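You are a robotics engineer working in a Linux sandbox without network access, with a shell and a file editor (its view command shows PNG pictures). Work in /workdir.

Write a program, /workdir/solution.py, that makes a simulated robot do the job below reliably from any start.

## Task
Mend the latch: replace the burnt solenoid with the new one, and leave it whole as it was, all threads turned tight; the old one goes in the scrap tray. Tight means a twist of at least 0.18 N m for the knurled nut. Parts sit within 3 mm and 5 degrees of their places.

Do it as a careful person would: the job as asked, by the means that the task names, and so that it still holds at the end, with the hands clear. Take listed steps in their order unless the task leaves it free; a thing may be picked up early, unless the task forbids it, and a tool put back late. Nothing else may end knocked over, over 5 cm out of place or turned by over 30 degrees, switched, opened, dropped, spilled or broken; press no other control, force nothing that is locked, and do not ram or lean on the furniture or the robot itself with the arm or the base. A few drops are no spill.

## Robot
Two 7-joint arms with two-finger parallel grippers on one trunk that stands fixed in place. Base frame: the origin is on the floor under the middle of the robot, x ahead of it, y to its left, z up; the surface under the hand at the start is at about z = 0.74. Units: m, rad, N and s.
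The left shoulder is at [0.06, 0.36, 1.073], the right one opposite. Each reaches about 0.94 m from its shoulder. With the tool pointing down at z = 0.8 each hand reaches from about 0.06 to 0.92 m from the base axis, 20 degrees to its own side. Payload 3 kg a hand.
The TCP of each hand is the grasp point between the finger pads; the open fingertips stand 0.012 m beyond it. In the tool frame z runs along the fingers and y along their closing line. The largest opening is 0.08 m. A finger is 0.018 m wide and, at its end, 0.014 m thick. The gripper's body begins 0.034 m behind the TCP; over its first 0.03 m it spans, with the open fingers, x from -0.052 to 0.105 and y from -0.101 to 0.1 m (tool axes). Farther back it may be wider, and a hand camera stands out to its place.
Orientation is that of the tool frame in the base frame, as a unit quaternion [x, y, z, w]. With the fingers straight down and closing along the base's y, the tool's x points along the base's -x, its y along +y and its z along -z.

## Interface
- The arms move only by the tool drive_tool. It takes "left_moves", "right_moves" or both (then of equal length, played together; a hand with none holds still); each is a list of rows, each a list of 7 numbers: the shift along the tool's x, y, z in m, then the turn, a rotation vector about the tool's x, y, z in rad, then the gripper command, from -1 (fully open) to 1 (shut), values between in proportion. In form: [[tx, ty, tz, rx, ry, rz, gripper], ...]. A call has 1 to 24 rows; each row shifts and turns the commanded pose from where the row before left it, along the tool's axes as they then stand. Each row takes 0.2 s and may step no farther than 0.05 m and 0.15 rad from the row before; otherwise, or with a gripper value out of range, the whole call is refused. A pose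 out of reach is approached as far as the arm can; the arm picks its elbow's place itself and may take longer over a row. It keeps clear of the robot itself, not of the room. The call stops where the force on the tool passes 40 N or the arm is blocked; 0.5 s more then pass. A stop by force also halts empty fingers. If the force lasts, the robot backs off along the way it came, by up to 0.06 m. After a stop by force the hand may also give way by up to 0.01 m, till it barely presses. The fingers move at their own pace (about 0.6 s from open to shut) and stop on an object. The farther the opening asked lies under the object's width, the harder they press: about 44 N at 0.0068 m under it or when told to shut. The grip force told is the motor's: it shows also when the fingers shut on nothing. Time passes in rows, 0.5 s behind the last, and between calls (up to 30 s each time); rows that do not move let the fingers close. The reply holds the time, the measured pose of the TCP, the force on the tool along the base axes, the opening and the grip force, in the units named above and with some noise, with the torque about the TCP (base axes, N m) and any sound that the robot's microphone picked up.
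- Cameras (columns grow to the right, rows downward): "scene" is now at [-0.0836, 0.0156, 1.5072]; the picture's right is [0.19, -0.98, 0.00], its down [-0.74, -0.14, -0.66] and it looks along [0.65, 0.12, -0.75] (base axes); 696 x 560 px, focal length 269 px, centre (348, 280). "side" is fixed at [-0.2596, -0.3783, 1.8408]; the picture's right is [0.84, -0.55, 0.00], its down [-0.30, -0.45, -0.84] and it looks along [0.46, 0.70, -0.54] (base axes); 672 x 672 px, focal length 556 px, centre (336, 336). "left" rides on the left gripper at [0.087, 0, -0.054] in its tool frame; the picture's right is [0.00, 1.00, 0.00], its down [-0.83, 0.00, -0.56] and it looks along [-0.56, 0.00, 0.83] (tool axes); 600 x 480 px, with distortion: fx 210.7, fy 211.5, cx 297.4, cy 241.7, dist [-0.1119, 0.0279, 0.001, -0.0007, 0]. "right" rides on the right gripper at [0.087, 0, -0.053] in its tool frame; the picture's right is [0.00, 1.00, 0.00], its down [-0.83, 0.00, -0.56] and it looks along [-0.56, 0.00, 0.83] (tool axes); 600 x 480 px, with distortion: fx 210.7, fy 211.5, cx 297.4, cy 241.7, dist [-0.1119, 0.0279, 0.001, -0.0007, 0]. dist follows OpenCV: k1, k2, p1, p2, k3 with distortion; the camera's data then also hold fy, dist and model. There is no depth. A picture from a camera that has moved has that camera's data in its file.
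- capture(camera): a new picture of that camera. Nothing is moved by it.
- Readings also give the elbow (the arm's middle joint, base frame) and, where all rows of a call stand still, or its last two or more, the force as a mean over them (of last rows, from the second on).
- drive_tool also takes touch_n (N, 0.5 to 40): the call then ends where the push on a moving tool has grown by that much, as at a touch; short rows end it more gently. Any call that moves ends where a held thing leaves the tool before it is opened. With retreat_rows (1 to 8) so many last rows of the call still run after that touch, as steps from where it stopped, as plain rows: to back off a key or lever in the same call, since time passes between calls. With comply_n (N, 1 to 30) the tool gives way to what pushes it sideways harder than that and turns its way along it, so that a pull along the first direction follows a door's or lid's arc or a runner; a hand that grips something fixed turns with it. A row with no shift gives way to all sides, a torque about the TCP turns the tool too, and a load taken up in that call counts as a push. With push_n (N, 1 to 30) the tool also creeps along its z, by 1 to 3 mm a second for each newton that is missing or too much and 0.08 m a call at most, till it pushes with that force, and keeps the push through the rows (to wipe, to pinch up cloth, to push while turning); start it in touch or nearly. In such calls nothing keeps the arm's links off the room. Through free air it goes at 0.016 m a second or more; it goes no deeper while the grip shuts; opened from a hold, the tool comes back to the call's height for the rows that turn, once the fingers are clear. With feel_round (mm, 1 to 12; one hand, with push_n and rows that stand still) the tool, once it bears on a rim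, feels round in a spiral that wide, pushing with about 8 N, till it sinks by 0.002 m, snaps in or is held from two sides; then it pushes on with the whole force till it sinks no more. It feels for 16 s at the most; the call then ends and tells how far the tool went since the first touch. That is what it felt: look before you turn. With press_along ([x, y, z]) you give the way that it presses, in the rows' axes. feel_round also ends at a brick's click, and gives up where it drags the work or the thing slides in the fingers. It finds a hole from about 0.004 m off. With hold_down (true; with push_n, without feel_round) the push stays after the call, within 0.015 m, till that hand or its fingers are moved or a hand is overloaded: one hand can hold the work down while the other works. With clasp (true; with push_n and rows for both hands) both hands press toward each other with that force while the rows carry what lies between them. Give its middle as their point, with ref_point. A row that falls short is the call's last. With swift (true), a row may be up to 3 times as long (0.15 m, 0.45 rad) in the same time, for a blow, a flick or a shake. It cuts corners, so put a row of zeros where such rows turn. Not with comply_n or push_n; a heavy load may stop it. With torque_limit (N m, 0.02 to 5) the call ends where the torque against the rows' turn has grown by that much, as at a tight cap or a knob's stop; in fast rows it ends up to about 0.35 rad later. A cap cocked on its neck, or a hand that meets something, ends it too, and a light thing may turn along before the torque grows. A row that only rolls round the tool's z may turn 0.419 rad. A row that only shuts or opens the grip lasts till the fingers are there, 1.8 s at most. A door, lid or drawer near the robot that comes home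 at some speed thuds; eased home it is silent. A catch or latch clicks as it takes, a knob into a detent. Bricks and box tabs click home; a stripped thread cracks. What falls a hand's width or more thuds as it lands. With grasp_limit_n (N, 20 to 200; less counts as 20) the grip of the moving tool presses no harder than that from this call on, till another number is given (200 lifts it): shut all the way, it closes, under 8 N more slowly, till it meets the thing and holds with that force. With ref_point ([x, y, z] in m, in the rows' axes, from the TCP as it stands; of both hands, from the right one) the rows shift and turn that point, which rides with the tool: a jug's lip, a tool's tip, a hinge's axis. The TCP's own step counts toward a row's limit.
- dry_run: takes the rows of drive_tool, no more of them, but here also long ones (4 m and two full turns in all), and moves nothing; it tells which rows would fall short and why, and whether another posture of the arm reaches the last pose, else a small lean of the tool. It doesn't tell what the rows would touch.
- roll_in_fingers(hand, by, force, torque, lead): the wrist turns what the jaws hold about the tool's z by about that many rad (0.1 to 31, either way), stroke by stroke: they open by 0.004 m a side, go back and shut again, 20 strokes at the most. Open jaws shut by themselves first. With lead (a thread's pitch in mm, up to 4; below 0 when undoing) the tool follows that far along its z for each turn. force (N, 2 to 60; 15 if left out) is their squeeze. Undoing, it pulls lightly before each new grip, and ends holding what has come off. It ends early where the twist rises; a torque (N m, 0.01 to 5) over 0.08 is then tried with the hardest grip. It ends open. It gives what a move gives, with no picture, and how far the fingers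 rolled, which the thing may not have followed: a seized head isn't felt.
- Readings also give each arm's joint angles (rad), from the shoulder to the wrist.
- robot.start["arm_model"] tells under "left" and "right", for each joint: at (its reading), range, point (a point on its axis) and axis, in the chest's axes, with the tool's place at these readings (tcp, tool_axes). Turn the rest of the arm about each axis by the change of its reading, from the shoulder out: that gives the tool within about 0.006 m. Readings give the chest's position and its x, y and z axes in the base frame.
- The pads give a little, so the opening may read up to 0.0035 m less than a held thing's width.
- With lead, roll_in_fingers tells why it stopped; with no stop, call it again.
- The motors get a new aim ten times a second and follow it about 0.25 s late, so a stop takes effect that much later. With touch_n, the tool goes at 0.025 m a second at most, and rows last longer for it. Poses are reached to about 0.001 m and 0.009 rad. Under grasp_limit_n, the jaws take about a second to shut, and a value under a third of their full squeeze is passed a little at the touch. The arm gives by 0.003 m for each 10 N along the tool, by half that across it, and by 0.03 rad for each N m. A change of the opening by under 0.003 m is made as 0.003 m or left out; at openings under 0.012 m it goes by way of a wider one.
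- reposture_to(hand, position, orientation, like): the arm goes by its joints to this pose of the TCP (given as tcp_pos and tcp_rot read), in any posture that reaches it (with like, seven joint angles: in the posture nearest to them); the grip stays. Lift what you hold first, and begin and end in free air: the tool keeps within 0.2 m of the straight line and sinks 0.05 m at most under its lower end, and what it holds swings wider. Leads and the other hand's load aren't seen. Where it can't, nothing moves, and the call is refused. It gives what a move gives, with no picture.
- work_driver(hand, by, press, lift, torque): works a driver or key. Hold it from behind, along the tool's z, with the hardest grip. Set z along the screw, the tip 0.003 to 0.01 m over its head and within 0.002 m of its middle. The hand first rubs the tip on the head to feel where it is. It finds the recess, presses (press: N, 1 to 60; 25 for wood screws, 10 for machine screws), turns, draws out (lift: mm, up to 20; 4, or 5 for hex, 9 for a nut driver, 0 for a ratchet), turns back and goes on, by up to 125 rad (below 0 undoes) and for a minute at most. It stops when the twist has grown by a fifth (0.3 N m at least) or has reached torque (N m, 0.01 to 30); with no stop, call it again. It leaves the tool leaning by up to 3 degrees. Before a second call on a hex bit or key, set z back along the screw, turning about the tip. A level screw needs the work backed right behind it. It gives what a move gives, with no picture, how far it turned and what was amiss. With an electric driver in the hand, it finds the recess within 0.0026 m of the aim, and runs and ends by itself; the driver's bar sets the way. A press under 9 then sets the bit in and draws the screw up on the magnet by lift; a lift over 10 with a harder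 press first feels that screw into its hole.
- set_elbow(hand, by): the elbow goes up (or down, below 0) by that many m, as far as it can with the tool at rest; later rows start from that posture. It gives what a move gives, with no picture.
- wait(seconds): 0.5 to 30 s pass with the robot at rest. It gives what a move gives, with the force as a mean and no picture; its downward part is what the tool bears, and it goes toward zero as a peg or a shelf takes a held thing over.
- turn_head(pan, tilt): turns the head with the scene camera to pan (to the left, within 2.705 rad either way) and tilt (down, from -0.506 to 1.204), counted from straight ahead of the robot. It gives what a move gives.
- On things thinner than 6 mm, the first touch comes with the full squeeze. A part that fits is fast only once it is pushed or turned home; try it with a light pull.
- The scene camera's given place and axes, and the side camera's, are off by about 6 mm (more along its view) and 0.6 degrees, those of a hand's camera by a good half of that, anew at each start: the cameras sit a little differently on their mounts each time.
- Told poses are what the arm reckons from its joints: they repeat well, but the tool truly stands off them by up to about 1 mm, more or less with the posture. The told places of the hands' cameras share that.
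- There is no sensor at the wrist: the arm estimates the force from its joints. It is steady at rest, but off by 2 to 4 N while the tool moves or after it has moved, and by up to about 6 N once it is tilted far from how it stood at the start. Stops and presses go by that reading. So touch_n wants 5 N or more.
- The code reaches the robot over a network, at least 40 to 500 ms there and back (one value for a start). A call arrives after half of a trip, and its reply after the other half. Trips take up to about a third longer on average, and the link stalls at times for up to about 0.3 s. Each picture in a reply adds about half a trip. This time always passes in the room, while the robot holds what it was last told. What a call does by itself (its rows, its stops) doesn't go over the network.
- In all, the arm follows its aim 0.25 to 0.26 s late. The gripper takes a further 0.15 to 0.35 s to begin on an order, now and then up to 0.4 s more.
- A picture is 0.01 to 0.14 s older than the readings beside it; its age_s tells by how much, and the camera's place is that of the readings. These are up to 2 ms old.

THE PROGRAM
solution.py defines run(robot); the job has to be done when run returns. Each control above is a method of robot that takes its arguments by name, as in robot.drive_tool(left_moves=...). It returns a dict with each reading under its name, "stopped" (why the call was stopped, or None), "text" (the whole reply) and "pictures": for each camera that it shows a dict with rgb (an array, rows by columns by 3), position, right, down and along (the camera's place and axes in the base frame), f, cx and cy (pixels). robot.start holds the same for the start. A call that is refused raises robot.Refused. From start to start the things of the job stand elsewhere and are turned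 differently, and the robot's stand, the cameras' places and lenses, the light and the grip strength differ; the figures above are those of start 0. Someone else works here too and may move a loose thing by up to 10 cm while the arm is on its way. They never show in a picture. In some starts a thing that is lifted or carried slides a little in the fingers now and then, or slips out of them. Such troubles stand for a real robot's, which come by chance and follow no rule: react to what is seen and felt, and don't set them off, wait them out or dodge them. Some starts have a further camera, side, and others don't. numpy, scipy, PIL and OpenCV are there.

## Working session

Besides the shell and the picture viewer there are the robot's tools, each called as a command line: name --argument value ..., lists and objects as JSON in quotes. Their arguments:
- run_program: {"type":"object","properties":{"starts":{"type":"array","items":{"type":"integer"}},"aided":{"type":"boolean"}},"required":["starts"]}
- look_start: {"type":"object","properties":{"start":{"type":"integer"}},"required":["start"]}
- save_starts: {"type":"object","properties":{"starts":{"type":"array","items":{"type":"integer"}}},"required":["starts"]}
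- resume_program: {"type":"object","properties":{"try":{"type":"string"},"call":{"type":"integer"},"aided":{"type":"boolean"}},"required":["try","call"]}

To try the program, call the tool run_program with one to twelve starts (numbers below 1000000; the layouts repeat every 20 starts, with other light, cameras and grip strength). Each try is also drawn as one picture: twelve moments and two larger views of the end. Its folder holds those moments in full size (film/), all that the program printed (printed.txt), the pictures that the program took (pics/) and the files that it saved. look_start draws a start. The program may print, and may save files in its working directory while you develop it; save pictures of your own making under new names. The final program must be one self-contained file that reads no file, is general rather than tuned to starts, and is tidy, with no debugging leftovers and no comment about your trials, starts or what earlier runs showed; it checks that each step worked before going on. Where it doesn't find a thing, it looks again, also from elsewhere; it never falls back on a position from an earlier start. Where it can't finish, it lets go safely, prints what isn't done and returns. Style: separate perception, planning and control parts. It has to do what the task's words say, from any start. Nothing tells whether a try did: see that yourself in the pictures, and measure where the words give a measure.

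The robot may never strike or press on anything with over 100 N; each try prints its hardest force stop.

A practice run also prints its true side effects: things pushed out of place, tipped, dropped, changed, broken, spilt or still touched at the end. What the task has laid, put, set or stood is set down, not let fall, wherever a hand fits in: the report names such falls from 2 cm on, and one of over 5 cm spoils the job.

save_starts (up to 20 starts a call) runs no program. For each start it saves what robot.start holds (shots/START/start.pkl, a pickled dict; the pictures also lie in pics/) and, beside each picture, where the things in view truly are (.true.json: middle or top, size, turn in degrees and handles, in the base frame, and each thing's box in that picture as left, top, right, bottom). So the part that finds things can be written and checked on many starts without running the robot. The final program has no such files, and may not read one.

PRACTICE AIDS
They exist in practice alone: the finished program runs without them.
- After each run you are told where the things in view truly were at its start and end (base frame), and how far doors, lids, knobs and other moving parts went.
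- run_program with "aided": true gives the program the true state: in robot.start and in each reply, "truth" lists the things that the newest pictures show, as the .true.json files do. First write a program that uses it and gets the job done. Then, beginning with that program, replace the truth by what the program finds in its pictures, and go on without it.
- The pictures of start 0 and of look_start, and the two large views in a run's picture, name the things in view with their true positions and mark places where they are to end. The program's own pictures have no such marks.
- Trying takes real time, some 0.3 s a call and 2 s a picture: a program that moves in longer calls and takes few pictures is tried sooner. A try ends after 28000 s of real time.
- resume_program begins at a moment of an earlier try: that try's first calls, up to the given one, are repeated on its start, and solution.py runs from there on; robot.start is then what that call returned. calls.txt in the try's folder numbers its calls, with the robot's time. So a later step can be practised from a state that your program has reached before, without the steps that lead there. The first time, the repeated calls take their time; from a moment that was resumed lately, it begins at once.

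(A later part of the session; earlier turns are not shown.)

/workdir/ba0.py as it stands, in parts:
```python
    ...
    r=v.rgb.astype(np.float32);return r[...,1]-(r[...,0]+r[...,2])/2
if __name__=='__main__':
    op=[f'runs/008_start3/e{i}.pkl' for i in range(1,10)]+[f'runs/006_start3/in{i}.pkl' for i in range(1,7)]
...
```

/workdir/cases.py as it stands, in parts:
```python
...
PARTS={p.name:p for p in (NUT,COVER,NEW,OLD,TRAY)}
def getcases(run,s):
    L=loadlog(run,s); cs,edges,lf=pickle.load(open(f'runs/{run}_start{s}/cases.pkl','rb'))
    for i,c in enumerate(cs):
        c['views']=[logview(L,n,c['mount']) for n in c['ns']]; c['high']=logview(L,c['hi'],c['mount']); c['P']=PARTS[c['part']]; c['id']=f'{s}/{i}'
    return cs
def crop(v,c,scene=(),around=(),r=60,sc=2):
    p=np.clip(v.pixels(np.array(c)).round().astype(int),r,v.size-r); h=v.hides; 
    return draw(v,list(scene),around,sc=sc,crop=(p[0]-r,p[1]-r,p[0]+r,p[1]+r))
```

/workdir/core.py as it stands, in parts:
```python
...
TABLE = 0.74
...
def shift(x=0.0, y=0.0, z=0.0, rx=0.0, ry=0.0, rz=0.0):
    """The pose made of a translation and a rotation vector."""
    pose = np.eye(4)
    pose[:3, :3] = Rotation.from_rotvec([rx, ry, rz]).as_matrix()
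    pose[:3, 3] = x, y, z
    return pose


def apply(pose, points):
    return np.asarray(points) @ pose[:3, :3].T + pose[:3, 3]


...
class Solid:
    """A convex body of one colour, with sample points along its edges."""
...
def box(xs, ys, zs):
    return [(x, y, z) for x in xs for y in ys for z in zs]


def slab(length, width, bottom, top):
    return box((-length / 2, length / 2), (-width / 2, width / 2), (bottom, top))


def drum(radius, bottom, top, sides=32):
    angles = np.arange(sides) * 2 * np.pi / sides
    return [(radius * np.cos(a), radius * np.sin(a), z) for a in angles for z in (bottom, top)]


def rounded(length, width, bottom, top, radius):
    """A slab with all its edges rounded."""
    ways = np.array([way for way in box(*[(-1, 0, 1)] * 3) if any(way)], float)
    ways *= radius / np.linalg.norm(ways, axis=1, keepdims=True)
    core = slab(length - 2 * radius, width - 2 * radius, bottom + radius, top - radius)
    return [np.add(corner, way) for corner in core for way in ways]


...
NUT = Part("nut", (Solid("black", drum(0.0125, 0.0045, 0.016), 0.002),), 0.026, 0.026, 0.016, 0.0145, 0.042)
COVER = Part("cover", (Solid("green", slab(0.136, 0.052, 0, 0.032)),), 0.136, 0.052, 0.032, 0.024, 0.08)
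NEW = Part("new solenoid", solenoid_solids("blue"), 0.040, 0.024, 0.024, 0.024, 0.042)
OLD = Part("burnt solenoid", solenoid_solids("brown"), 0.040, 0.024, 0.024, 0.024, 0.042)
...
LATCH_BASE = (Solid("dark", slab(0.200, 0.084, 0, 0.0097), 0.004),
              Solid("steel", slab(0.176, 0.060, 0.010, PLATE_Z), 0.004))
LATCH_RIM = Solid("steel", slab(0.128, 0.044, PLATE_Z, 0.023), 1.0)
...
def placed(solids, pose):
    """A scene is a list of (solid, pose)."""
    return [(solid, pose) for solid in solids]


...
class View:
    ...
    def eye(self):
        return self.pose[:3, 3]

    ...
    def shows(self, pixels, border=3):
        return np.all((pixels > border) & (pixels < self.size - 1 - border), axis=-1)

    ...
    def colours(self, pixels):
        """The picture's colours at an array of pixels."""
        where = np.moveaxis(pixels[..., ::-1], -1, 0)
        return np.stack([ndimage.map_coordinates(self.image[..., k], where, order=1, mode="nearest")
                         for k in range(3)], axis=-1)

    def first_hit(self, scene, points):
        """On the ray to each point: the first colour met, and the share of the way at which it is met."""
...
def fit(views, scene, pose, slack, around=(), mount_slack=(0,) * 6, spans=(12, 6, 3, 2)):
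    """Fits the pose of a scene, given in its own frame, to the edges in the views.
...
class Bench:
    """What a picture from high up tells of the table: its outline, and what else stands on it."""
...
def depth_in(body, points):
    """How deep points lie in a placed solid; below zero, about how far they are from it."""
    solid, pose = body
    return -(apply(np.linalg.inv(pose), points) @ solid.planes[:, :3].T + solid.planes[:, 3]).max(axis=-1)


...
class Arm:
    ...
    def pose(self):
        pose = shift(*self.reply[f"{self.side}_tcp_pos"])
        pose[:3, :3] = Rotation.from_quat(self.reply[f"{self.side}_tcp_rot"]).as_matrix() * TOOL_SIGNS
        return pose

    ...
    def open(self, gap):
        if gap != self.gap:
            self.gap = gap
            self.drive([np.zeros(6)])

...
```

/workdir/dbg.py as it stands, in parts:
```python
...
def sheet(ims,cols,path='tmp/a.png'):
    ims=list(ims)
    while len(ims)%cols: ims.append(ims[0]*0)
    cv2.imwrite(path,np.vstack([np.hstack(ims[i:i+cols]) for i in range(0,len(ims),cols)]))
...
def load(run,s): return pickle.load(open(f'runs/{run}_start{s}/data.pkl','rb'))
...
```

```bash
cd /workdir; sed -n 290,560p src/f_job.py; cat src/z_dev.py src/x_common.py src/x_drop.py; cat dbg.py cases.py ed.py show.sh v.py
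```

```text
        return placed(LATCH_BLOCKS, self.latch) + parts + self.bench.heaps + [self.bench.leaflet] * leaflet

    def moving_points(self, arm):
        points = hand_points(arm.opening)
        if self.hold and self.hold.arm is arm:
            points = np.vstack([points, apply(self.hold.offset, footprint(self.hold.part))])
        return points

    def rest(self, arm):
        rest = REST[arm.side]
        if apart(arm.aim, rest) < 0.01:
            return
        if self.bench:
            self.go(arm, rest)
        else:
            arm.reach(at_height(upright(arm.aim), rest[2, 3]), rest)

    def travel(self, arm, goal, rest=0):
        for other in self.arms.values():
            if other is not arm:
                self.rest(other)
        if arm not in self.calibrated:
            self.calibrate(arm)
        self.go(arm, goal, rest)

    def go(self, arm, goal, rest=0):
        speed = 0.12 if self.hold and self.hold.arm is arm else 0.24
        turn = wrist_turn(arm.side, arm.aim, goal, arm.wrist)
        way = route(arm.aim, goal, turn, self.moving_points(arm), self.bodies(), 0.8 * speed * ROW_TIME)
        arm.reach(*way, speed=speed, rest=rest)
        if self.hold and not self.hold.arm.holds(self.hold.part):
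            raise Trouble(f"the {self.hold.part.name} has slipped out")

    # Taking and putting

    def out_of_the_way(self, part, pose):
        return (part not in self.seated
                and room(apply(shift(z=0.002) @ pose, footprint(part)), self.bodies(part)) > 0.015)

    def hand_at(self, pose, above=0.0):
        """The hand pose that puts the held part's lowest point this far above a pose."""
        offset = self.hold.offset
        level = at_height(upright(offset), apply(offset, footprint(self.hold.part))[:, 2].min())
        return shift(z=above) @ pose @ np.linalg.inv(level)

    def handiest(self, places):
        arm = self.hold.arm

        def cost(place):
            hand = self.hand_at(place)
            space = room(apply(hand, hand_points(OLD.jaw_gap)), self.bodies(TRAY))
            return (100 * (not comfortable(arm.side, hand)) - 500 * min(space, 0.004)
                    - 100 * min(room(apply(hand, hand_points(OLD.jaw_gap)), [self.bench.leaflet]), 0.02)
                    + abs(wrist_turn(arm.side, arm.aim, hand, arm.wrist)))

        return min(places, key=cost)

    def fetch(self, part, side, goals):
        """Takes a part so that this arm can bring it to a goal, by way of the table if need be."""
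        for _ in range(3):
            if part is not OLD and self.locate(part, self.arms[side]) is not None and part in self.seated:
                return
            if self.pick(part, side, goals, located=part is not OLD).direct:
                return
            self.park()
        raise Trouble(f"the {part.name} cannot be taken the right way round")

    def pick(self, part, side, goals, located=False):
        """Grips a part from above and lifts it clear of where it lay."""
        for _ in range(4):
            pose = self.where[part] if located else self.locate(part, self.arms[side])
            located = False
            others = self.bodies(part, leaflet=False)
            grasp = choose_grasp(part, pose, side, goals, others, self.bench.leaflet)
            arm, to_hand = self.arms[grasp.side], np.linalg.inv(grasp.offset)
            arm.open(grasp.gap)
            above = shift(z=part.height - part.grasp_z + FINGERTIP + 0.02)
            self.travel(arm, above @ pose @ to_hand, rest=1)
            if part in self.seated:
                break
            view = arm.look()
            seen = sight(view, part, pose, self.scene(part), self.bench)
            if seen is not None:
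                self.where[part] = seen
                backward = part is NEW and plunger_signs(view, seen)[0] > 0.12
                if apart(seen, pose) < 0.004 and abs(wrapped(heading(seen) - heading(pose))) < 0.1 and not backward:
                    pose = seen
                    break
        else:
            raise Trouble(f"the {part.name} does not stay in its place")

        hand = pose @ to_hand
        arm.settle(above @ hand)
        if arm.lower(hand[2, 3]) and arm.pose[2, 3] > hand[2, 3] + 0.004:
            raise Trouble(f"the hand met something on its way to the {part.name}")
        arm.close(GRIP[part])
        if not arm.holds(part):
            raise Trouble(f"the fingers did not close on the {part.name}")
        self.hold = Hold(arm, part, np.linalg.inv(arm.pose) @ pose)
        if part not in self.seated and part is not OLD and grasp.direct:
            view = arm.look()
            offset = in_fingers(view, part, grasp.offset, self.scene(part), resting=True)
            if offset is None:
                raise Trouble(f"the {part.name} does not show in the fingers")
            self.hold.offset = offset
            self.hold.seen = in_fingers(view, part, offset, self.scene(part))
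        self.lift_out()
        return grasp

    def lift_out(self):
        arm, part = self.hold.arm, self.hold.part
        depth = {COVER: STUD_Z - PLATE_Z + 0.004, NUT: 0.006}.get(part, 0.016) if part in self.seated else 0.008
        self.seated.discard(part)
        arm.rise(depth, speed=0.025)

    def park(self):
        hold = self.hold
        place = parking_place(hold.part, hold.arm.side, hold.offset, hold.arm.aim, self.seat(hold.part),
                              self.bodies(leaflet=False), self.bench)
        self.set_down(place, 0.02)

    def set_down(self, place, above):
        arm, part = self.hold.arm, self.hold.part
        hand = self.hand_at(place)
        self.travel(arm, shift(z=above) @ hand)
        touched = arm.lower(hand[2, 3] - 0.012)
        if not arm.holds(part):
            raise Trouble(f"the {part.name} has slipped out")
        if not touched or arm.pose[2, 3] > hand[2, 3] + 0.012:
            raise Trouble(f"the {part.name} did not come to rest where it should")
        self.release(place)

    def release(self, place=None):
        arm, part = self.hold.arm, self.hold.part
        self.where[part] = upright(arm.pose @ self.hold.offset) if place is None else place
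        self.hold = None
        arm.open(part.width + 0.014)
        arm.rise(part.height - part.grasp_z + FINGERTIP + 0.015)

    def insert(self, seat, tolerance):
        """Lowers the held part to its seat, feeling for the way in where it does not go at once."""
        arm, part = self.hold.arm, self.hold.part
        rim = (0.023 if part is NEW else STUD_Z) + self.latch[2, 3] - seat[2, 3]
        for _ in range(3):
            self.travel(arm, self.hand_at(seat, rim + 0.008), rest=2)
            self.check_hold(arm.look())
            hand = self.hand_at(seat)
            arm.settle(shift(z=rim + 0.008) @ hand)
            touched = arm.lower(hand[2, 3] - 0.005)
            if arm.holds(part) and arm.pose[2, 3] > hand[2, 3] + tolerance:
                touched = arm.lower(hand[2, 3] - 0.005, 12)
            if arm.holds(part) and arm.pose[2, 3] > hand[2, 3] + tolerance:
                arm.feel_in()
            if not arm.holds(part):
                raise Trouble(f"the {part.name} has slipped out")
            if touched and arm.pose[2, 3] < hand[2, 3] + tolerance:
                return
            arm.reach(at_height(upright(arm.pose), hand[2, 3] + rim + 0.008), speed=0.025)
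        raise Trouble(f"the {part.name} does not go into its place")

    # The nut

    def grip_nut(self, hand):
        arm = self.right
        arm.open(NUT.jaw_gap)
        if apart(arm.aim, hand) > 0.003 or arm.aim[2, 3] > hand[2, 3] + 0.008:
            self.travel(arm, at_height(hand, self.seat(NUT)[2, 3] + 0.045))
            arm.settle(arm.aim)
            if arm.lower(hand[2, 3]):
                raise Trouble("the hand met something on its way to the nut")
        else:
            arm.reach(upright(hand, heading(arm.aim)), hand)
        arm.close(GRIP[NUT])
        if not arm.holds(NUT):
            self.seated.discard(NUT)
            raise Trouble("the fingers did not close on the nut")

    def unscrew(self):
        arm = self.right
        start = with_wrist("right", self.seat(NUT) @ shift(z=NUT.grasp_z), -STROKE / 2)
        for stroke in range(14):
            self.grip_nut(shift(z=min(stroke * STROKE / (2 * np.pi) * PITCH, THREAD)) @ start)
            arm.twist(STROKE, 0.4)
            if arm.comes_free():
                self.hold = Hold(arm, NUT, shift(z=-NUT.grasp_z))
                return self.lift_out()
        raise Trouble("the nut does not come off")

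    def screw_on(self):
        """Starts the nut on its thread under a light push, runs it down and turns it tight."""
        arm = self.right
        turned, stopped = arm.twist(-STROKE - 0.3, 0.2, push_n=6, torque_limit=0.25)
        if arm.comes_free():
            self.hold = self.hold or Hold(arm, NUT, shift(z=-NUT.grasp_z))
            self.lift_out()
            raise Trouble("the nut did not catch its thread")
        self.hold = None
        self.seated.add(NUT)
        self.where[NUT] = self.seat(NUT)
        start = with_wrist("right", self.seat(NUT) @ shift(z=NUT.grasp_z), STROKE / 2)
        for _ in range(14):
            left = THREAD + turned / (2 * np.pi) * PITCH
            self.grip_nut(shift(z=max(left - 0.0004, 0)) @ start)
            angle, stopped = arm.twist(-STROKE, 0.4 if left > 0.0012 else 0.2, torque_limit=0.2)
            turned += angle
            if stopped and left < 0.002 or left < -0.001:
                break
        self.grip_nut(with_wrist("right", start, 0.5))
        for _ in range(4):
            rolled, tight = arm.tighten(6, NUT_TORQUE, PITCH)
            if tight and rolled < 0.6:
                return
        raise Trouble("the nut does not come tight")

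    # Mishaps

    def attempt(self, step, tries=6):
        """Does a step, starting it over from a safe state when something goes wrong."""
        for left in reversed(range(tries)):
            try:
                return step()
            except Trouble as trouble:
                print(f"{trouble}; {'trying again' if left else 'giving up'}")
                self.let_go()
                if not left:
                    raise

    def let_go(self):
        """Puts down what is held, or notes where it was lost, and raises the hands."""
        for _ in range(2):
            if self.hold and self.hold.arm.holds(self.hold.part):
                try:
                    self.park()
                except Trouble:
                    continue
        if self.hold:
            arm, part = self.hold.arm, self.hold.part
            if arm.holds(part):
                arm.lower(TABLE)
            self.where[part] = at_height(upright(arm.pose @ self.hold.offset), TABLE)
            self.hold = None
        for arm in self.arms.values():
            if arm.pose[2, 3] < TABLE + 0.09:
                arm.open(max(arm.gap, arm.opening + 0.012 * (arm.opening > 0.01)))
                arm.move(at_height(upright(arm.pose), TABLE + 0.1), speed=0.06)


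def run(robot):
    job = Job(robot)
    steps = job.steps()
    for done, (_, step) in enumerate(steps):
        try:
            job.attempt(step)
        except (Trouble, robot.Refused) as trouble:
            if not isinstance(trouble, Trouble):
                job.let_go()
            print(f"Stopped: {trouble}. Not done: {'; '.join(name for name, _ in steps[done:])}.")
            return
    print("The latch is mended, and the burnt solenoid lies in the scrap tray.")


# ---- development tail: logging only
import pickle as _pk, time as _time, traceback as _tb
_LOG = []
def _ps(P): return None if P is None else str(np.round(P[:3,3]*1000,1).tolist())+str(np.round(np.degrees(Rotation.from_matrix(P[:3,:3]).as_euler('xyz')),1).tolist())
class _Proxy:
    def __init__(s, robot):
        s.r=robot; s.start=robot.start; s.Refused=robot.Refused; s.t=0; s.n=0; s.pics=0; s.f=open('log.txt','w'); s.truth=None
    def say(s,*a): s.f.write(' '.join(str(x) for x in a)+'\n'); s.f.flush()
    def __getattr__(s, name):
        def call(**k):
            r=getattr(s.r,name)(**k); s.n+=1
            e={kk:v for kk,v in r.items() if kk!='pictures'}
            e['pictures']={c:{**{kk:v for kk,v in p.items() if kk!='rgb'},'png':cv2.imencode('.png',np.ascontiguousarray(p['rgb']))[1]} for c,p in (r.get('pictures') or {}).items()}
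            _LOG.append((name,k,e))
            side='left' if 'left_moves' in k or k.get('hand')=='left' else 'right'
            if 't' in r:
                s.t=r['t']; rows=k.get(side+'_moves')
                snd=[f'{kk}:{v}' for kk,v in r.items() if 'sound' in kk or 'hear' in kk]
                Rm=Rotation.from_quat(r[side+'_tcp_rot']).as_matrix()*TOOL_SIGNS
                s.say(f'#{s.n} t{s.t} {name[:5]} {side[0]}',len(rows) if rows else '',{kk:v for kk,v in k.items() if 'moves' not in kk} or '',r[side+'_tcp_pos'],np.round(np.degrees(Rotation.from_matrix(Rm).as_euler('xyz')),1).tolist(),'F',r[side+'_ft_force'],'Tz',r[side+'_ft_torque'][2],'o',r[side+'_opening'],r[side+'_finger_force'],r.get('fingers rolled',''),*snd,(r['stopped'] or '')[:150])
            else: s.say(f'#{s.n} capture',k['camera'])
            if r.get('truth'):
                tr={x['name'][:7]:(x['centre'],x['yaw'],x['tilt']) for x in r['truth'] if 'centre' in x and x['name'] not in('orange t-shirt',)}
                new={n:v for n,v in tr.items() if (s.truth or {}).get(n)!=v}
                s.truth={**(s.truth or {}),**tr}
                if new: s.say('      TRUTH',new)
            return r
        return call
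def _instrument(say):
    g=globals()
    def wrap(name,fmt):
        f=g[name]
        def w(*a,**k):
            r=f(*a,**k); say('    ',name,fmt(a,k,r)); return r
        g[name]=w
    wrap('fit',lambda a,k,r:f'{a[1][0][0].colour} {_ps(a[2])} -> {_ps(r.pose)} sup {r.support:.2f}'+(f' mount {_ps(r.mount)}' if len(a[0])>1 else ''))
    wrap('in_fingers',lambda a,k,r:f'{k} {_ps(r)}')
    wrap('plunger_signs',lambda a,k,r:np.round(r,3))
    wrap('colour_share',lambda a,k,r:f'{a[1].name} {r:.2f}')
    wrap('sits',lambda a,k,r:r)
    wrap('filled',lambda a,k,r:r)
    wrap('choose_grasp',lambda a,k,r:f'{r.side} {_ps(r.offset)} {r.gap} {r.direct}')
    wrap('parking_place',lambda a,k,r:_ps(r))
    for n in ('survey','remove_nut','remove_cover','scrap_old','install','refit_nut','withdraw','locate','pick','insert','set_down','let_go','screw_on','unscrew','find_pocket','calibrate'):
        def mk(n,f):
            def w(self,*a,**k):
                say('>>',n,*[x.name for x in a if isinstance(x,Part)])
                try: return f(self,*a,**k)
                except Trouble as e: say('!!',n,e); raise
            return w
        setattr(Job,n,mk(n,getattr(Job,n)))
_run=run
def run(robot):
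    p=_Proxy(robot); _instrument(p.say)
    try: _run(p)
    except Exception: print(_tb.format_exc()[-1500:])
    finally: _pk.dump((robot.start,_LOG),open('log.pkl','wb'))

NAMES={NUT:'knurled nut',COVER:'latch cover',NEW:'solenoid',OLD:'burnt solenoid',TRAY:'scrap tray'}
def _truth(part):
    for n,k,e in reversed(_LOG):
        for x in e.get('truth') or []:
            if x['name']==NAMES[part] and 'centre' in x: return x
def _tp(x):
    c=np.array(x['centre'],float);a=np.radians(x['yaw'])
    if 'solenoid' in x['name']: c[:2]+=0.006*np.array([np.cos(a),np.sin(a)]);a+=np.pi
    return shift(c[0],c[1],x['foot_top_z'][0],rz=a)

NAMES={NUT:'knurled nut',COVER:'latch cover',NEW:'solenoid',OLD:'burnt solenoid',TRAY:'scrap tray'}
def _truth(part):
    for n,k,e in reversed(_LOG):
        for x in e.get('truth') or []:
            if x['name']==NAMES[part] and 'centre' in x: return x
def _tp(x):
    c=np.array(x['centre'],float);a=np.radians(x['yaw'])
    if 'solenoid' in x['name']: c[:2]+=0.006*np.array([np.cos(a),np.sin(a)]);a+=np.pi
    return shift(c[0],c[1],x['foot_top_z'][0],rz=a)
def _run(robot):
    job=Job(robot); job.survey(); arm=job.right; say=robot.say
    rng=np.random.default_rng(int(job.latch[0,3]*1e4))
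    cases=[]
    def study(part):
        arm.open(0.08)
        x=_truth(part)
        c=np.array(x['centre']); 
        job.travel(arm,with_wrist('right',shift(c[0],c[1],TABLE+0.2),-1.2),rest=1); arm.look(); hi=robot.n
        x=_truth(part); c=np.array(x['centre'])+[*rng.normal(0,0.005,2),0]
        if c[2]<0.73 or not comfortable('right',upright(shift(*c),1.5)): return False
        ns=[]
        for w in (-135,-45,45,135):
            H=cleared(with_wrist('right',shift(c[0],c[1],max(c[2],0.76)+(0.09 if part is COVER else 0.07)),np.radians(w)),hand_points(0.08),job.bodies())
            arm.reach(upright(H,heading(arm.aim)),H,rest=1); arm.look(); ns.append(robot.n)
        cases.append(dict(part=part.name,hi=hi,ns=ns,truth={p.name:_truth(p) for p in NAMES},latch=job.latch,mount=arm.mount,seated=[p.name for p in job.seated],where={p.name:w for p,w in job.where.items()}))
        say('CASE',len(cases)-1,part.name,_truth(part))
        _pk.dump((cases,job.bench.edges,job.bench.leaflet[1]),open('cases.pkl','wb'))
        return True
    def grab(part):
        for k in range(3):
            x=_truth(part); P=_tp(x); foot,top=x['foot_top_z']
            H=at_height(P,max(top-0.002-0.003*k,foot+0.0145,0.7545))@shift(rz=np.pi/2*(k==2 or (k==1 and part is NUT)))
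            if not comfortable('right',H): H=H@shift(rz=np.pi)
            arm.open(0.08 if part is COVER else 0.046)
            job.travel(arm,at_height(H,top+0.03)); arm.lower(H[2,3]); arm.close(40)
            if arm.opening>0.012:
                job.hold=Hold(arm,part,np.linalg.inv(arm.pose)@upright(P)); arm.move(at_height(arm.aim,0.835),speed=0.06)
                if arm.opening>0.012: return True
            job.hold=None; arm.open(0.05); arm.move(at_height(upright(arm.aim),0.85)); arm.look()
        return False
    def drops(part,n,spots):
        for k in range(n):
            if not job.hold and not grab(part): return
            S=spots()@shift(z=0.06+part.grasp_z+rng.uniform(0,0.015))
            S=upright(S,heading(job.latch)+rng.normal(0,0.5) if part.long else heading(arm.aim))
            S=S@shift(rx=rng.normal(0,0.15),ry=rng.normal(0,0.15))
            job.hold=None
            arm.move(at_height(arm.aim,S[2,3]),S); arm.open(0.08); arm.move(at_height(upright(arm.aim),0.87))
            job.where.pop(part,None)
            if not study(part): return
        if grab(part):
            P={NUT:job.latch@shift(x=-0.2,y=0.06),COVER:job.latch@shift(x=-0.22,y=-0.04),OLD:job.latch@shift(y=0.09),NEW:job.latch@shift(x=-0.07,y=0.09)}[part]
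            job.hold=None; arm.move(at_height(P,0.835)); arm.move(at_height(P,0.8)); arm.lower(0.75); arm.open(0.08); arm.rise(0.07); arm.look(); job.where[part]=_tp(_truth(part))
    def safe(f,*a):
        try: f(*a)
        except Trouble as e: say('TROUBLE',e); job.hold=None; arm.open(0.08); arm.move(at_height(upright(arm.pose),0.88))
    job.unscrew()
    safe(drops,NUT,6,lambda: job.latch@shift(x=rng.uniform(-0.075,0.02),y=rng.choice([-1,1])*rng.uniform(0.022,0.034)))
    job.pick(COVER,'right',[job.seat(COVER)])
    safe(drops,COVER,6,lambda: job.latch@shift(x=rng.uniform(-0.05,0.02),y=rng.choice([-1,1])*rng.uniform(0.0,0.05)))
    job.pick(OLD,'right',[job.seat(OLD)])
    inl=lambda: job.latch@shift(x=rng.uniform(-0.075,-0.02),y=rng.uniform(-0.035,0.035),z=-0.018)
    safe(drops,OLD,5,inl)
    arm.look()
    safe(drops,NEW,6,inl)
from core import *
import pickle
def draw(view,scene,around=(),span=3,sc=2,crop=None,gain=150):
    im=np.clip(255*(np.clip(view.image*gain/255,0,1))**0.75,0,255).astype(np.uint8)[:,:,::-1]
    im=cv2.resize(im,None,fx=sc,fy=sc,interpolation=cv2.INTER_CUBIC)
    P=lambda p:tuple(np.round((np.array(p)+0.5)*sc*16-8).astype(int).tolist())
    for s,pose in view.hides:
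        pts,_=Solid('x',s.corners,0.002).outline(apply(np.linalg.inv(pose),view.eye))
        for p in view.pixels(apply(pose,pts)): cv2.circle(im,P(p),8,(255,128,0),-1,cv2.LINE_AA,4)
    if scene:
        pts,px,n,c=expected_edges(view,scene,around)
        for p in px: cv2.circle(im,P(p),12,(0,255,255),-1,cv2.LINE_AA,4)
        pts,px,n,c=match_edges(view,scene,around,span)
        for p in px: cv2.circle(im,P(p),10,(255,0,255),-1,cv2.LINE_AA,4)
    if crop: im=im[crop[1]*sc:crop[3]*sc,crop[0]*sc:crop[2]*sc]
    return np.ascontiguousarray(im)
def sheet(ims,cols,path='tmp/a.png'):
    ims=list(ims)
    while len(ims)%cols: ims.append(ims[0]*0)
    cv2.imwrite(path,np.vstack([np.hstack(ims[i:i+cols]) for i in range(0,len(ims),cols)]))
def old(path,opening=0.08,mount=None):
    p=pickle.load(open(path,'rb'));T=np.eye(4);T[:3,:3]=p['R'];T[:3,3]=p['tcp']
    v=View(p,placed(hand_solids(opening),T));v.tool=T;v.truth={x['name']:x for x in (p['truth'] or []) if 'centre' in x}
    if mount is not None: v.pose=v.told@mount
    return v
def ps(P): return str(np.round(P[:3,3]*1000,2))+' '+str(np.round(np.degrees(Rotation.from_matrix(P[:3,:3]).as_euler('xyz')),2))
def load(run,s): return pickle.load(open(f'runs/{run}_start{s}/data.pkl','rb'))
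def mk(d,mount=np.eye(4)):
    v=View(d['pic'],mount,d['c2h'],d['opening']);v.truth={x['name']:x for x in (d.get('truth') or []) if 'centre' in x};return v
def true_pose(T,z=None):
    c=np.array(T['centre'],float);a=np.radians(T['yaw'])
    if 'solenoid' in T['name']: c[:2]+=0.006*np.array([np.cos(a),np.sin(a)]);a+=np.pi
    return shift(c[0],c[1],T['foot_top_z'][0] if z is None else z,rz=a)
def draw_bench(v,B,truth=None):
    im=draw(v,[],sc=1)
    xs,ys=np.meshgrid(np.arange(0.1,1.1,0.003),np.arange(-0.7,0.6,0.003));pts=np.stack([xs.ravel(),ys.ravel(),xs.ravel()*0+TABLE+0.001],1)
    def dots(m,c):
        px=v.pixels(pts[m]);px=px[v.shows(px)].round().astype(int);im[px[:,1],px[:,0]]=c
    dots(abs(B.inset(pts))<0.0015,(0,255,255));dots(abs(depth_in(B.leaflet,pts))<0.0015,(255,0,255))
    for h in B.heaps: dots(abs(depth_in(h,pts+[0,0,0.02]))<0.0015,(0,255,0))
    return im
def loadlog(run,s):
    return pickle.load(open(f'runs/{run}_start{s}/log.pkl','rb'))
def logview(L,n,mount=np.eye(4)):
    start,log=L; name,k,e=log[n-1]; cam=k['camera']; p=dict(e['pictures'][cam]); p['rgb']=cv2.imdecode(p['png'],1)
    if cam=='scene': return View(p)
    class R: pass
    R.start=start; a=Arm(R,cam)
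    op=[x[2][cam+'_opening'] for x in log[:n] if cam+'_opening' in x[2]][-1]
    v=View(p,mount,a.camera_to_hand,op); v.truth={x['name']:x for x in (e.get('truth') or []) if 'centre' in x}; return v
def pp(xyz,rpy): 
    P=shift(*(np.array(xyz)/1000)); P[:3,:3]=Rotation.from_euler('xyz',rpy,degrees=True).as_matrix(); return P
from dbg import *
PARTS={p.name:p for p in (NUT,COVER,NEW,OLD,TRAY)}
def getcases(run,s):
    L=loadlog(run,s); cs,edges,lf=pickle.load(open(f'runs/{run}_start{s}/cases.pkl','rb'))
    for i,c in enumerate(cs):
        c['views']=[logview(L,n,c['mount']) for n in c['ns']]; c['high']=logview(L,c['hi'],c['mount']); c['P']=PARTS[c['part']]; c['id']=f'{s}/{i}'
    return cs
def crop(v,c,scene=(),around=(),r=60,sc=2):
    p=np.clip(v.pixels(np.array(c)).round().astype(int),r,v.size-r); h=v.hides; 
    return draw(v,list(scene),around,sc=sc,crop=(p[0]-r,p[1]-r,p[0]+r,p[1]+r))
def sub(path,a,b,cnt=1):
    path='src/'+path; s=open(path).read(); assert a in s,(path,a); open(path,'w').write(s.replace(a,b) if cnt==0 else s.replace(a,b,cnt))
#!/bin/bash
# show.sh run start from_pattern [n]
awk -v p="$3" '$0~p{f=1} f' runs/$1_start$2/log.txt | sed -e 's/stopped in row \([0-9]*\) ([a-z]* hand): the force on the tool changed.*/TOUCH/' -e 's/, /,/g' | cut -c1-${W:-200} | head -${4:-200}
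# v.py run start cols scale n1 n2 ...
import sys
from dbg import *
L=loadlog(sys.argv[1],int(sys.argv[2])); sc=float(sys.argv[4])
ims=[]
for n in sys.argv[5:]:
    v=logview(L,int(n)); v.hides=[]; im=draw(v,[],sc=1); im=cv2.resize(im,(int(600*sc),int(480*sc)),interpolation=cv2.INTER_CUBIC if sc>1 else cv2.INTER_AREA); cv2.putText(im,n,(5,20),0,0.7,(0,255,255),2); ims.append(im)
sheet(ims,int(sys.argv[3]))
```

```bash
cd /workdir; cat > t10.py <<'E'
from cases import *
cs=getcases('020',3)+getcases('020',8)
ims=[]
for c in cs:
    t=c['truth'][c['part']]; print(c['id'],c['part'],t['centre'],t['yaw'],t['tilt'],t['foot_top_z'],c['seated'], {k:v for k,v in t.items() if k not in('name','centre','yaw','tilt','foot_top_z','box')})
    row=[]
    for v in c['views']:
        h=v.hides; v.hides=[]; row.append(crop(v,t['centre'],r=40 if c['P'] is not COVER else 120,sc=3 if c['P'] is not COVER else 1)); v.hides=h
    im=cv2.resize(np.hstack(row),None,fx=0.6,fy=0.6,interpolation=cv2.INTER_AREA); cv2.putText(im,c['id'],(2,14),0,0.5,(0,255,255),1); ims.append(im)
sheet(ims,3)
E
python3 t10.py; grep -n "" runs/019*/printed.txt | head -60; ls runs | tail -8
```

```text
3/0 nut [0.557, -0.068, 0.748] -117.0 180 [0.74, 0.756] ['burnt solenoid', 'cover'] {'size': [0.026, 0.026, 0.016]}
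3/1 nut [0.694, 0.001, 0.753] -7.0 90 [0.735, 0.771] ['burnt solenoid', 'cover'] {'size': [0.026, 0.026, 0.016]}
3/2 burnt solenoid [0.399, 0.019, 0.769] -79.0 29 [0.753, 0.786] [] {'size': [0.052, 0.024, 0.024]}
3/3 burnt solenoid [0.36, -0.077, 0.752] -11.0 180 [0.74, 0.764] [] {'size': [0.052, 0.024, 0.024]}
3/4 burnt solenoid [0.394, 0.019, 0.771] -84.0 75 [0.753, 0.789] [] {'size': [0.052, 0.024, 0.024]}
3/5 burnt solenoid [0.344, -0.001, 0.759] -147.0 98 [0.74, 0.778] [] {'size': [0.052, 0.024, 0.024]}
3/6 burnt solenoid [0.463, 0.038, 0.752] -35.0 90 [0.74, 0.764] [] {'size': [0.052, 0.024, 0.024]}
3/7 new solenoid [0.494, -0.006, 0.752] 95.0 90 [0.74, 0.764] [] {'size': [0.052, 0.024, 0.024]}
3/8 new solenoid [0.484, 0.016, 0.752] 60.0 90 [0.74, 0.764] [] {'size': [0.052, 0.024, 0.024]}
3/9 new solenoid [0.412, 0.005, 0.774] 146.0 20 [0.753, 0.795] [] {'size': [0.052, 0.024, 0.024]}
3/10 new solenoid [0.392, -0.058, 0.76] -112.0 17 [0.74, 0.78] [] {'size': [0.052, 0.024, 0.024]}
3/11 new solenoid [0.398, 0.019, 0.765] -90.0 90 [0.753, 0.777] [] {'size': [0.052, 0.024, 0.024]}
3/12 new solenoid [0.299, 0.002, 0.752] -160.0 180 [0.74, 0.764] [] {'size': [0.052, 0.024, 0.024]}
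8/0 nut [0.462, -0.119, 0.748] 154.0 180 [0.74, 0.756] ['burnt solenoid', 'cover'] {'size': [0.026, 0.026, 0.016]}
8/1 nut [0.308, -0.084, 0.748] -10.0 180 [0.74, 0.756] ['burnt solenoid', 'cover'] {'size': [0.026, 0.026, 0.016]}
8/2 nut [0.671, -0.197, 0.753] -32.0 90 [0.739, 0.767] ['burnt solenoid', 'cover'] {'size': [0.026, 0.026, 0.016]}
8/3 nut [0.383, -0.082, 0.798] -40.0 90 [0.781, 0.815] ['burnt solenoid', 'cover'] {'size': [0.026, 0.026, 0.016]}
8/4 nut [0.412, -0.098, 0.798] -40.0 90 [0.781, 0.815] ['burnt solenoid', 'cover'] {'size': [0.026, 0.026, 0.016]}
8/5 cover [0.445, -0.053, 0.766] -91.0 28 [0.74, 0.793] ['burnt solenoid'] {'size': [0.136, 0.052, 0.032]}
015_start0
016_start2
017_start0
018_start0
018_start2
019_start0
020_start3
020_start8
```

View /workdir/tmp/a.png

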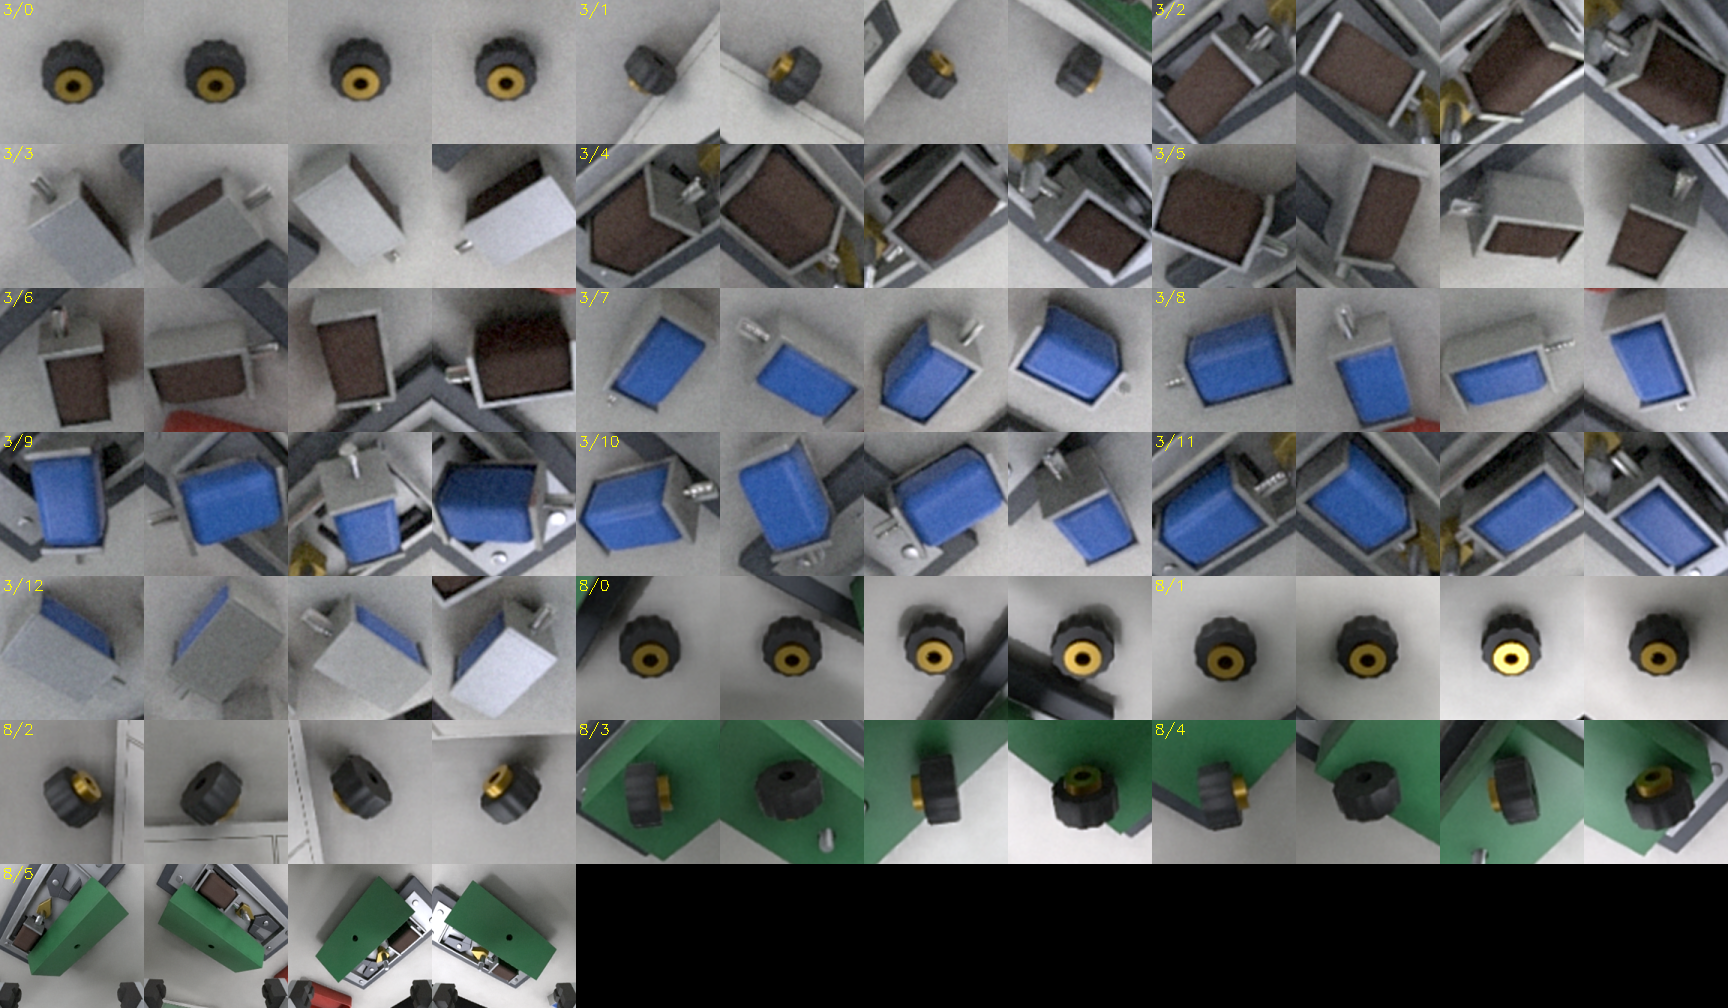

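```bash
cd /workdir; cp -r src src_v1; cat > t11.py <<'E'
from cases import *
import time, core
# --- shapes
def solenoid_solids(colour):
    return (Solid(colour, rounded(0.034, 0.022, 0.002, 0.0235, 0.004), 0.002),
            Solid("steel", box((-0.020, -0.018), (-0.012, 0.012), (0, 0.024)), 0.002),
            Solid("steel", box((0.018, 0.020), (-0.012, 0.012), (0, 0.024)), 0.002),
            Solid("steel", slab(0.036, 0.024, 0, 0.002), 0.002))
object.__setattr__(NEW,'solids',solenoid_solids('blue')); object.__setattr__(OLD,'solids',solenoid_solids('brown'))
object.__setattr__(NUT,'solids',(NUT.solids[0],Solid('brass',drum(0.0072,0,0.0045,16),0.002)))
_looks=core.looks
def looks(colour,rgb):
    if colour=='brass':
        red, green, blue = np.moveaxis(rgb, -1, 0); light=rgb.max(axis=-1)
        return (green-blue>0.25*light+0.03)&(red>green)
    return _looks(colour,rgb)
def skin(part,count=300):
    rng=np.random.default_rng(0)
    faces=[(s,h.points[t],n[:3]) for s in part.solids for h in [ConvexHull(s.corners)] for t,n in zip(h.simplices,h.equations)]
    areas=np.array([np.linalg.norm(np.cross(b-a,c-a)) for _,(a,b,c),_ in faces])
    ks=np.searchsorted(np.cumsum(areas)/areas.sum(),(np.arange(count)+0.5)/count)
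    pts=np.array([rng.dirichlet(np.ones(3))@faces[k][1] for k in ks]); ns=np.array([faces[k][2] for k in ks]); cols=np.array([faces[k][0].colour for k in ks])
    bare=np.all([depth_in((s,np.eye(4)),pts+0.002*ns)<0 for s in part.solids],axis=0)
    return pts[bare],ns[bare],cols[bare]
class B:
    def __init__(s,edges,lf):
        s.edges=edges; s.leaflet=(Solid("other", box((0.0, 1.0), (-.26,.26), (-0.005,)) + box((0.19, 1.0), (-.26,.26), (0.27,)), 9.0),lf); s.heaps=[]
    inset=Bench.inset
class Clues:
    def __init__(self,view,part,around,bench):
        self.view=view
        rgb=cv2.resize(view.image,None,fx=0.5,fy=0.5,interpolation=cv2.INTER_AREA)
        shape=rgb.shape[:2]
        pixels=np.indices(shape)[::-1].reshape(2,-1).T*2+0.5
        matrix = np.array([[view.focal[0], 0, view.centre[0]], [0, view.focal[1], view.centre[1]], [0, 0, 1]])
        flat=cv2.undistortPoints(pixels[:,None],matrix,view.dist)[:,0]
        rays=np.c_[flat,np.ones(len(flat))]@view.pose[:3,:3].T
        rays*=((TABLE-view.eye[2])/np.minimum(rays[:,2],-0.01))[:,None]
        ground=view.eye+rays
        met,share=view.first_hit(around,ground)
        self.depth=(share*np.linalg.norm(rays,axis=1)).reshape(shape)
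        other=view.first_hit([bench.leaflet]+bench.heaps,ground)[0]=='other'
        doubt=((met=='dark')&(part is NUT)|(met=='table')&(other|(bench.inset(ground)<0))).reshape(shape)
        self.colours=sorted({s.colour for s in part.solids})
        own={c:looks(c,rgb) for c in self.colours if c!='steel'}
        anyown=np.any(list(own.values()),axis=0)
        maps=[np.where(own[c],np.where(doubt&(c!='brass'),0.15,1.0),np.where(anyown,0.0,-1.0)) if c!='steel' else -1.0*anyown for c in self.colours]
        self.maps=np.array([cv2.GaussianBlur(m,(0,0),0.7) for m in maps])
    def at(self,points,kinds):
        px=self.view.pixels(points)
        ij=np.clip((px/2+0.25).astype(int),0,np.array(self.depth.shape[::-1])-1)
        seen=self.view.shows(px)&(np.linalg.norm(points-self.view.eye,axis=-1)<self.depth[ij[...,1],ij[...,0]]+0.004)
        return seen*self.maps[kinds,ij[...,1],ij[...,0]]
def agreement(clues,part,sk,centres,turns):
    pts,ns,cols=sk
    kinds=np.searchsorted(clues[0].colours,cols)
    R=turns.as_matrix()
    P=np.einsum('kij,nj->kni',R,pts-(0,0,part.height/2))+centres[:,None]; N=np.einsum('kij,nj->kni',R,ns)
    tot=0;ful=0
    for c in clues:
        d=c.view.eye-P; w=np.maximum((d*N).sum(-1),0)/np.linalg.norm(d,axis=-1)
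        tot=tot+(w*c.at(P,kinds)).sum(1); ful=ful+(w*(cols!='steel')).sum(1)
    under=np.maximum(TABLE-P[...,2].min(1)-0.001,0)
    return tot-ful*under*50,ful
def search(clues,part,sk,spot):
    rng=np.random.default_rng(0)
    turns=Rotation.random(600,random_state=0); centres=np.tile(spot,(600,1))
    score=agreement(clues,part,sk,centres,turns)[0]
    for keep,spread in zip(np.geomspace(48,6,14).astype(int),np.geomspace(1,0.1,14)):
        best=np.argsort(-score)[:keep]; n=400//keep
        noise=rng.normal(0,spread,(keep,n,6)); noise[:,0]=0; noise=noise.reshape(-1,6)
        par=np.repeat(best,n)
        centres=centres[par]+noise[:,:3]*0.004; turns=Rotation.from_rotvec(noise[:,3:]*0.25)*turns[par]
        score,ful=agreement(clues,part,sk,centres,turns)
        pick=np.argmax(score.reshape(keep,n),1)+np.arange(keep)*n
        centres,turns,score,ful=centres[pick],turns[pick],score[pick],ful[pick]
    k=np.argmax(score)
    return shift(*centres[k],*turns[k].as_rotvec())@shift(z=-part.height/2),score[k],ful[k],score
def spots(clues,part,centre,reach=0.12):
    ax=np.arange(-reach,reach,0.004); zs=np.arange(0.006,0.07,0.006)
    G=np.array(np.meshgrid(centre[0]+ax,centre[1]+ax,TABLE+zs,indexing='ij')).transpose(1,2,3,0)
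    k=clues[0].colours.index(part.colour)
    e=np.mean([c.at(G,k) for c in clues],axis=0)
    e=ndimage.gaussian_filter(np.maximum(e+0.5,0),(part.width/4/0.004,part.width/4/0.004,0.7))
    i=np.unravel_index(np.argmax(e),e.shape)
    return G[i],e[i]
def scene_of(c):
    loose=[b for p,w in c['where'].items() if p not in (c['part'],'scrap tray') for b in placed(PARTS[p].solids,w)]
    return placed((*LATCH_BASE,LATCH_RIM),c['latch'])+loose
if __name__=='__main__':
  ims=[]
  for s in (3,8):
    cs=getcases('020',s); _,edges,lf=pickle.load(open(f'runs/020_start{s}/cases.pkl','rb')); bench=B(edges,lf)
    for c in cs:
        part=c['P']; t=c['truth'][c['part']]; t0=time.time()
        around=scene_of(c); clues=[Clues(v,part,around,bench) for v in c['views']]; t1=time.time()
        sp,e=spots(clues,part,t['centre']); sk=skin(part); t2=time.time()
        P,sc,ful,al=search(clues,part,sk,sp); t3=time.time()
        f=fit(c['views'],placed(part.solids,np.eye(4)),P,(0.003,)*3+(0.1,)*3,around,spans=(5,3,2)); t4=time.time()
        tl=lambda P:np.degrees(np.arccos(P[2,2]))
        mid=apply(f.pose,[(0,0,part.height/2)])[0]
        print(c['id'],part.name[:5],f'spot {np.linalg.norm(sp-t["centre"])*1e3:.0f} {e:.2f} sc {sc:.0f}/{ful:.0f} tilt {tl(P):.0f} {tl(f.pose):.1f} true {t["tilt"]} sup {f.support:.2f} d',np.round((mid-t['centre'])*1e3,1),'low %.1f'%(1e3*(min(apply(f.pose,s.corners)[:,2].min() for s in part.solids)-t['foot_top_z'][0])),np.round([t1-t0,t2-t1,t3-t2,t4-t3],1))
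        row=[]
        for v in c['views']: row.append(crop(v,t['centre'],placed(part.solids,f.pose),around,r=40 if part is not COVER else 120,sc=3 if part is not COVER else 1))
        im=cv2.resize(np.hstack(row),None,fx=0.6,fy=0.6,interpolation=cv2.INTER_AREA); cv2.putText(im,c['id'],(2,14),0,0.5,(0,255,255),1); ims.append(im)
  sheet(ims,3)
E
python3 t11.py
```

```text
3/0 nut spot 2 0.86 sc 176/283 tilt 177 179.3 true 180 sup 0.88 d [ 0.6 -0.2  0.6] low 0.5 [3.  0.  1.7 0.1]
3/1 nut spot 8 0.97 sc 126/221 tilt 84 89.4 true 90 sup 0.94 d [ 0.8 -0.5 -0.1] low 5.4 [2.8 0.  1.8 0.1]
3/2 burnt spot 8 1.35 sc 81/106 tilt 51 56.9 true 29 sup 0.51 d [ 0.8 -6.5  2.7] low 1.0 [1.9 0.  1.3 0.1]
3/3 burnt spot 100 0.50 sc -0/29 tilt 179 178.8 true 180 sup 0.00 d [41.  85.5 -0.9] low -1.3 [1.9 0.  1.4 0.1]
3/4 burnt spot 9 1.35 sc 80/101 tilt 76 76.0 true 75 sup 0.58 d [ 2.3 -6.   1.8] low 3.5 [2.  0.  1.2 0.1]
3/5 burnt spot 9 1.17 sc 59/85 tilt 98 97.3 true 98 sup 0.67 d [-4.5 -3.1  0.1] low 1.6 [1.8 0.  1.2 0.1]
3/6 burnt spot 15 1.26 sc 56/87 tilt 98 87.4 true 90 sup 0.68 d [ 6.5 -4.2  1.9] low 0.3 [1.9 0.  1.4 0.1]
3/7 new s spot 11 1.34 sc 79/102 tilt 82 86.3 true 90 sup 0.91 d [0.6 5.9 1.4] low 0.4 [1.9 0.  1.4 0.1]
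3/8 new s spot 7 1.29 sc 75/92 tilt 90 90.8 true 90 sup 0.83 d [2.9 4.1 0.9] low 0.1 [2.  0.  1.5 0.1]
3/9 new s spot 9 1.36 sc 84/105 tilt 18 19.2 true 20 sup 0.82 d [-4.6  2.8 -1. ] low 1.0 [1.9 0.  1.3 0.1]
3/10 new s spot 10 1.35 sc 73/107 tilt 16 18.0 true 17 sup 0.77 d [-1.5 -4.8 -0.7] low 0.7 [2.1 0.  1.5 0.1]
3/11 new s spot 8 1.34 sc 84/98 tilt 85 90.0 true 90 sup 0.91 d [-0.1 -5.8  1.7] low 1.6 [1.8 0.  1.3 0.1]
3/12 new s spot 109 0.50 sc 0/48 tilt 177 177.4 true 180 sup 0.22 d [112.4  15.2  -0.9] low -1.8 [1.8 0.  1.3 0.1]
8/0 nut spot 8 0.95 sc 196/283 tilt 176 178.9 true 180 sup 0.81 d [ 0.7 -0.3  0.3] low 0.0 [2.1 0.  1.7 0.1]
8/1 nut spot 4 0.94 sc 191/283 tilt 176 179.2 true 180 sup 0.88 d [ 1.  -0.3  0.4] low 0.3 [2.1 0.  1.7 0.1]
8/2 nut spot 4 1.04 sc 159/236 tilt 91 89.4 true 90 sup 0.94 d [ 1.4 -0.5  0.2] low 1.7 [2.2 0.  1.6 0.1]
8/3 nut spot 4 1.01 sc 151/218 tilt 86 89.5 true 90 sup 0.86 d [ 1.2 -0.5  0.1] low 4.6 [2.2 0.  1.6 0.1]
8/4 nut spot 4 1.03 sc 157/231 tilt 89 90.1 true 90 sup 0.83 d [ 0.6 -0.1  0.2] low 4.6 [2.2 0.  1.7 0.1]
8/5 cover spot 32 1.46 sc 287/310 tilt 178 177.6 true 28 sup 0.60 d [ 0.8 -1.  -6. ] low 2.9 [2.1 0.  1.9 0.1]
```

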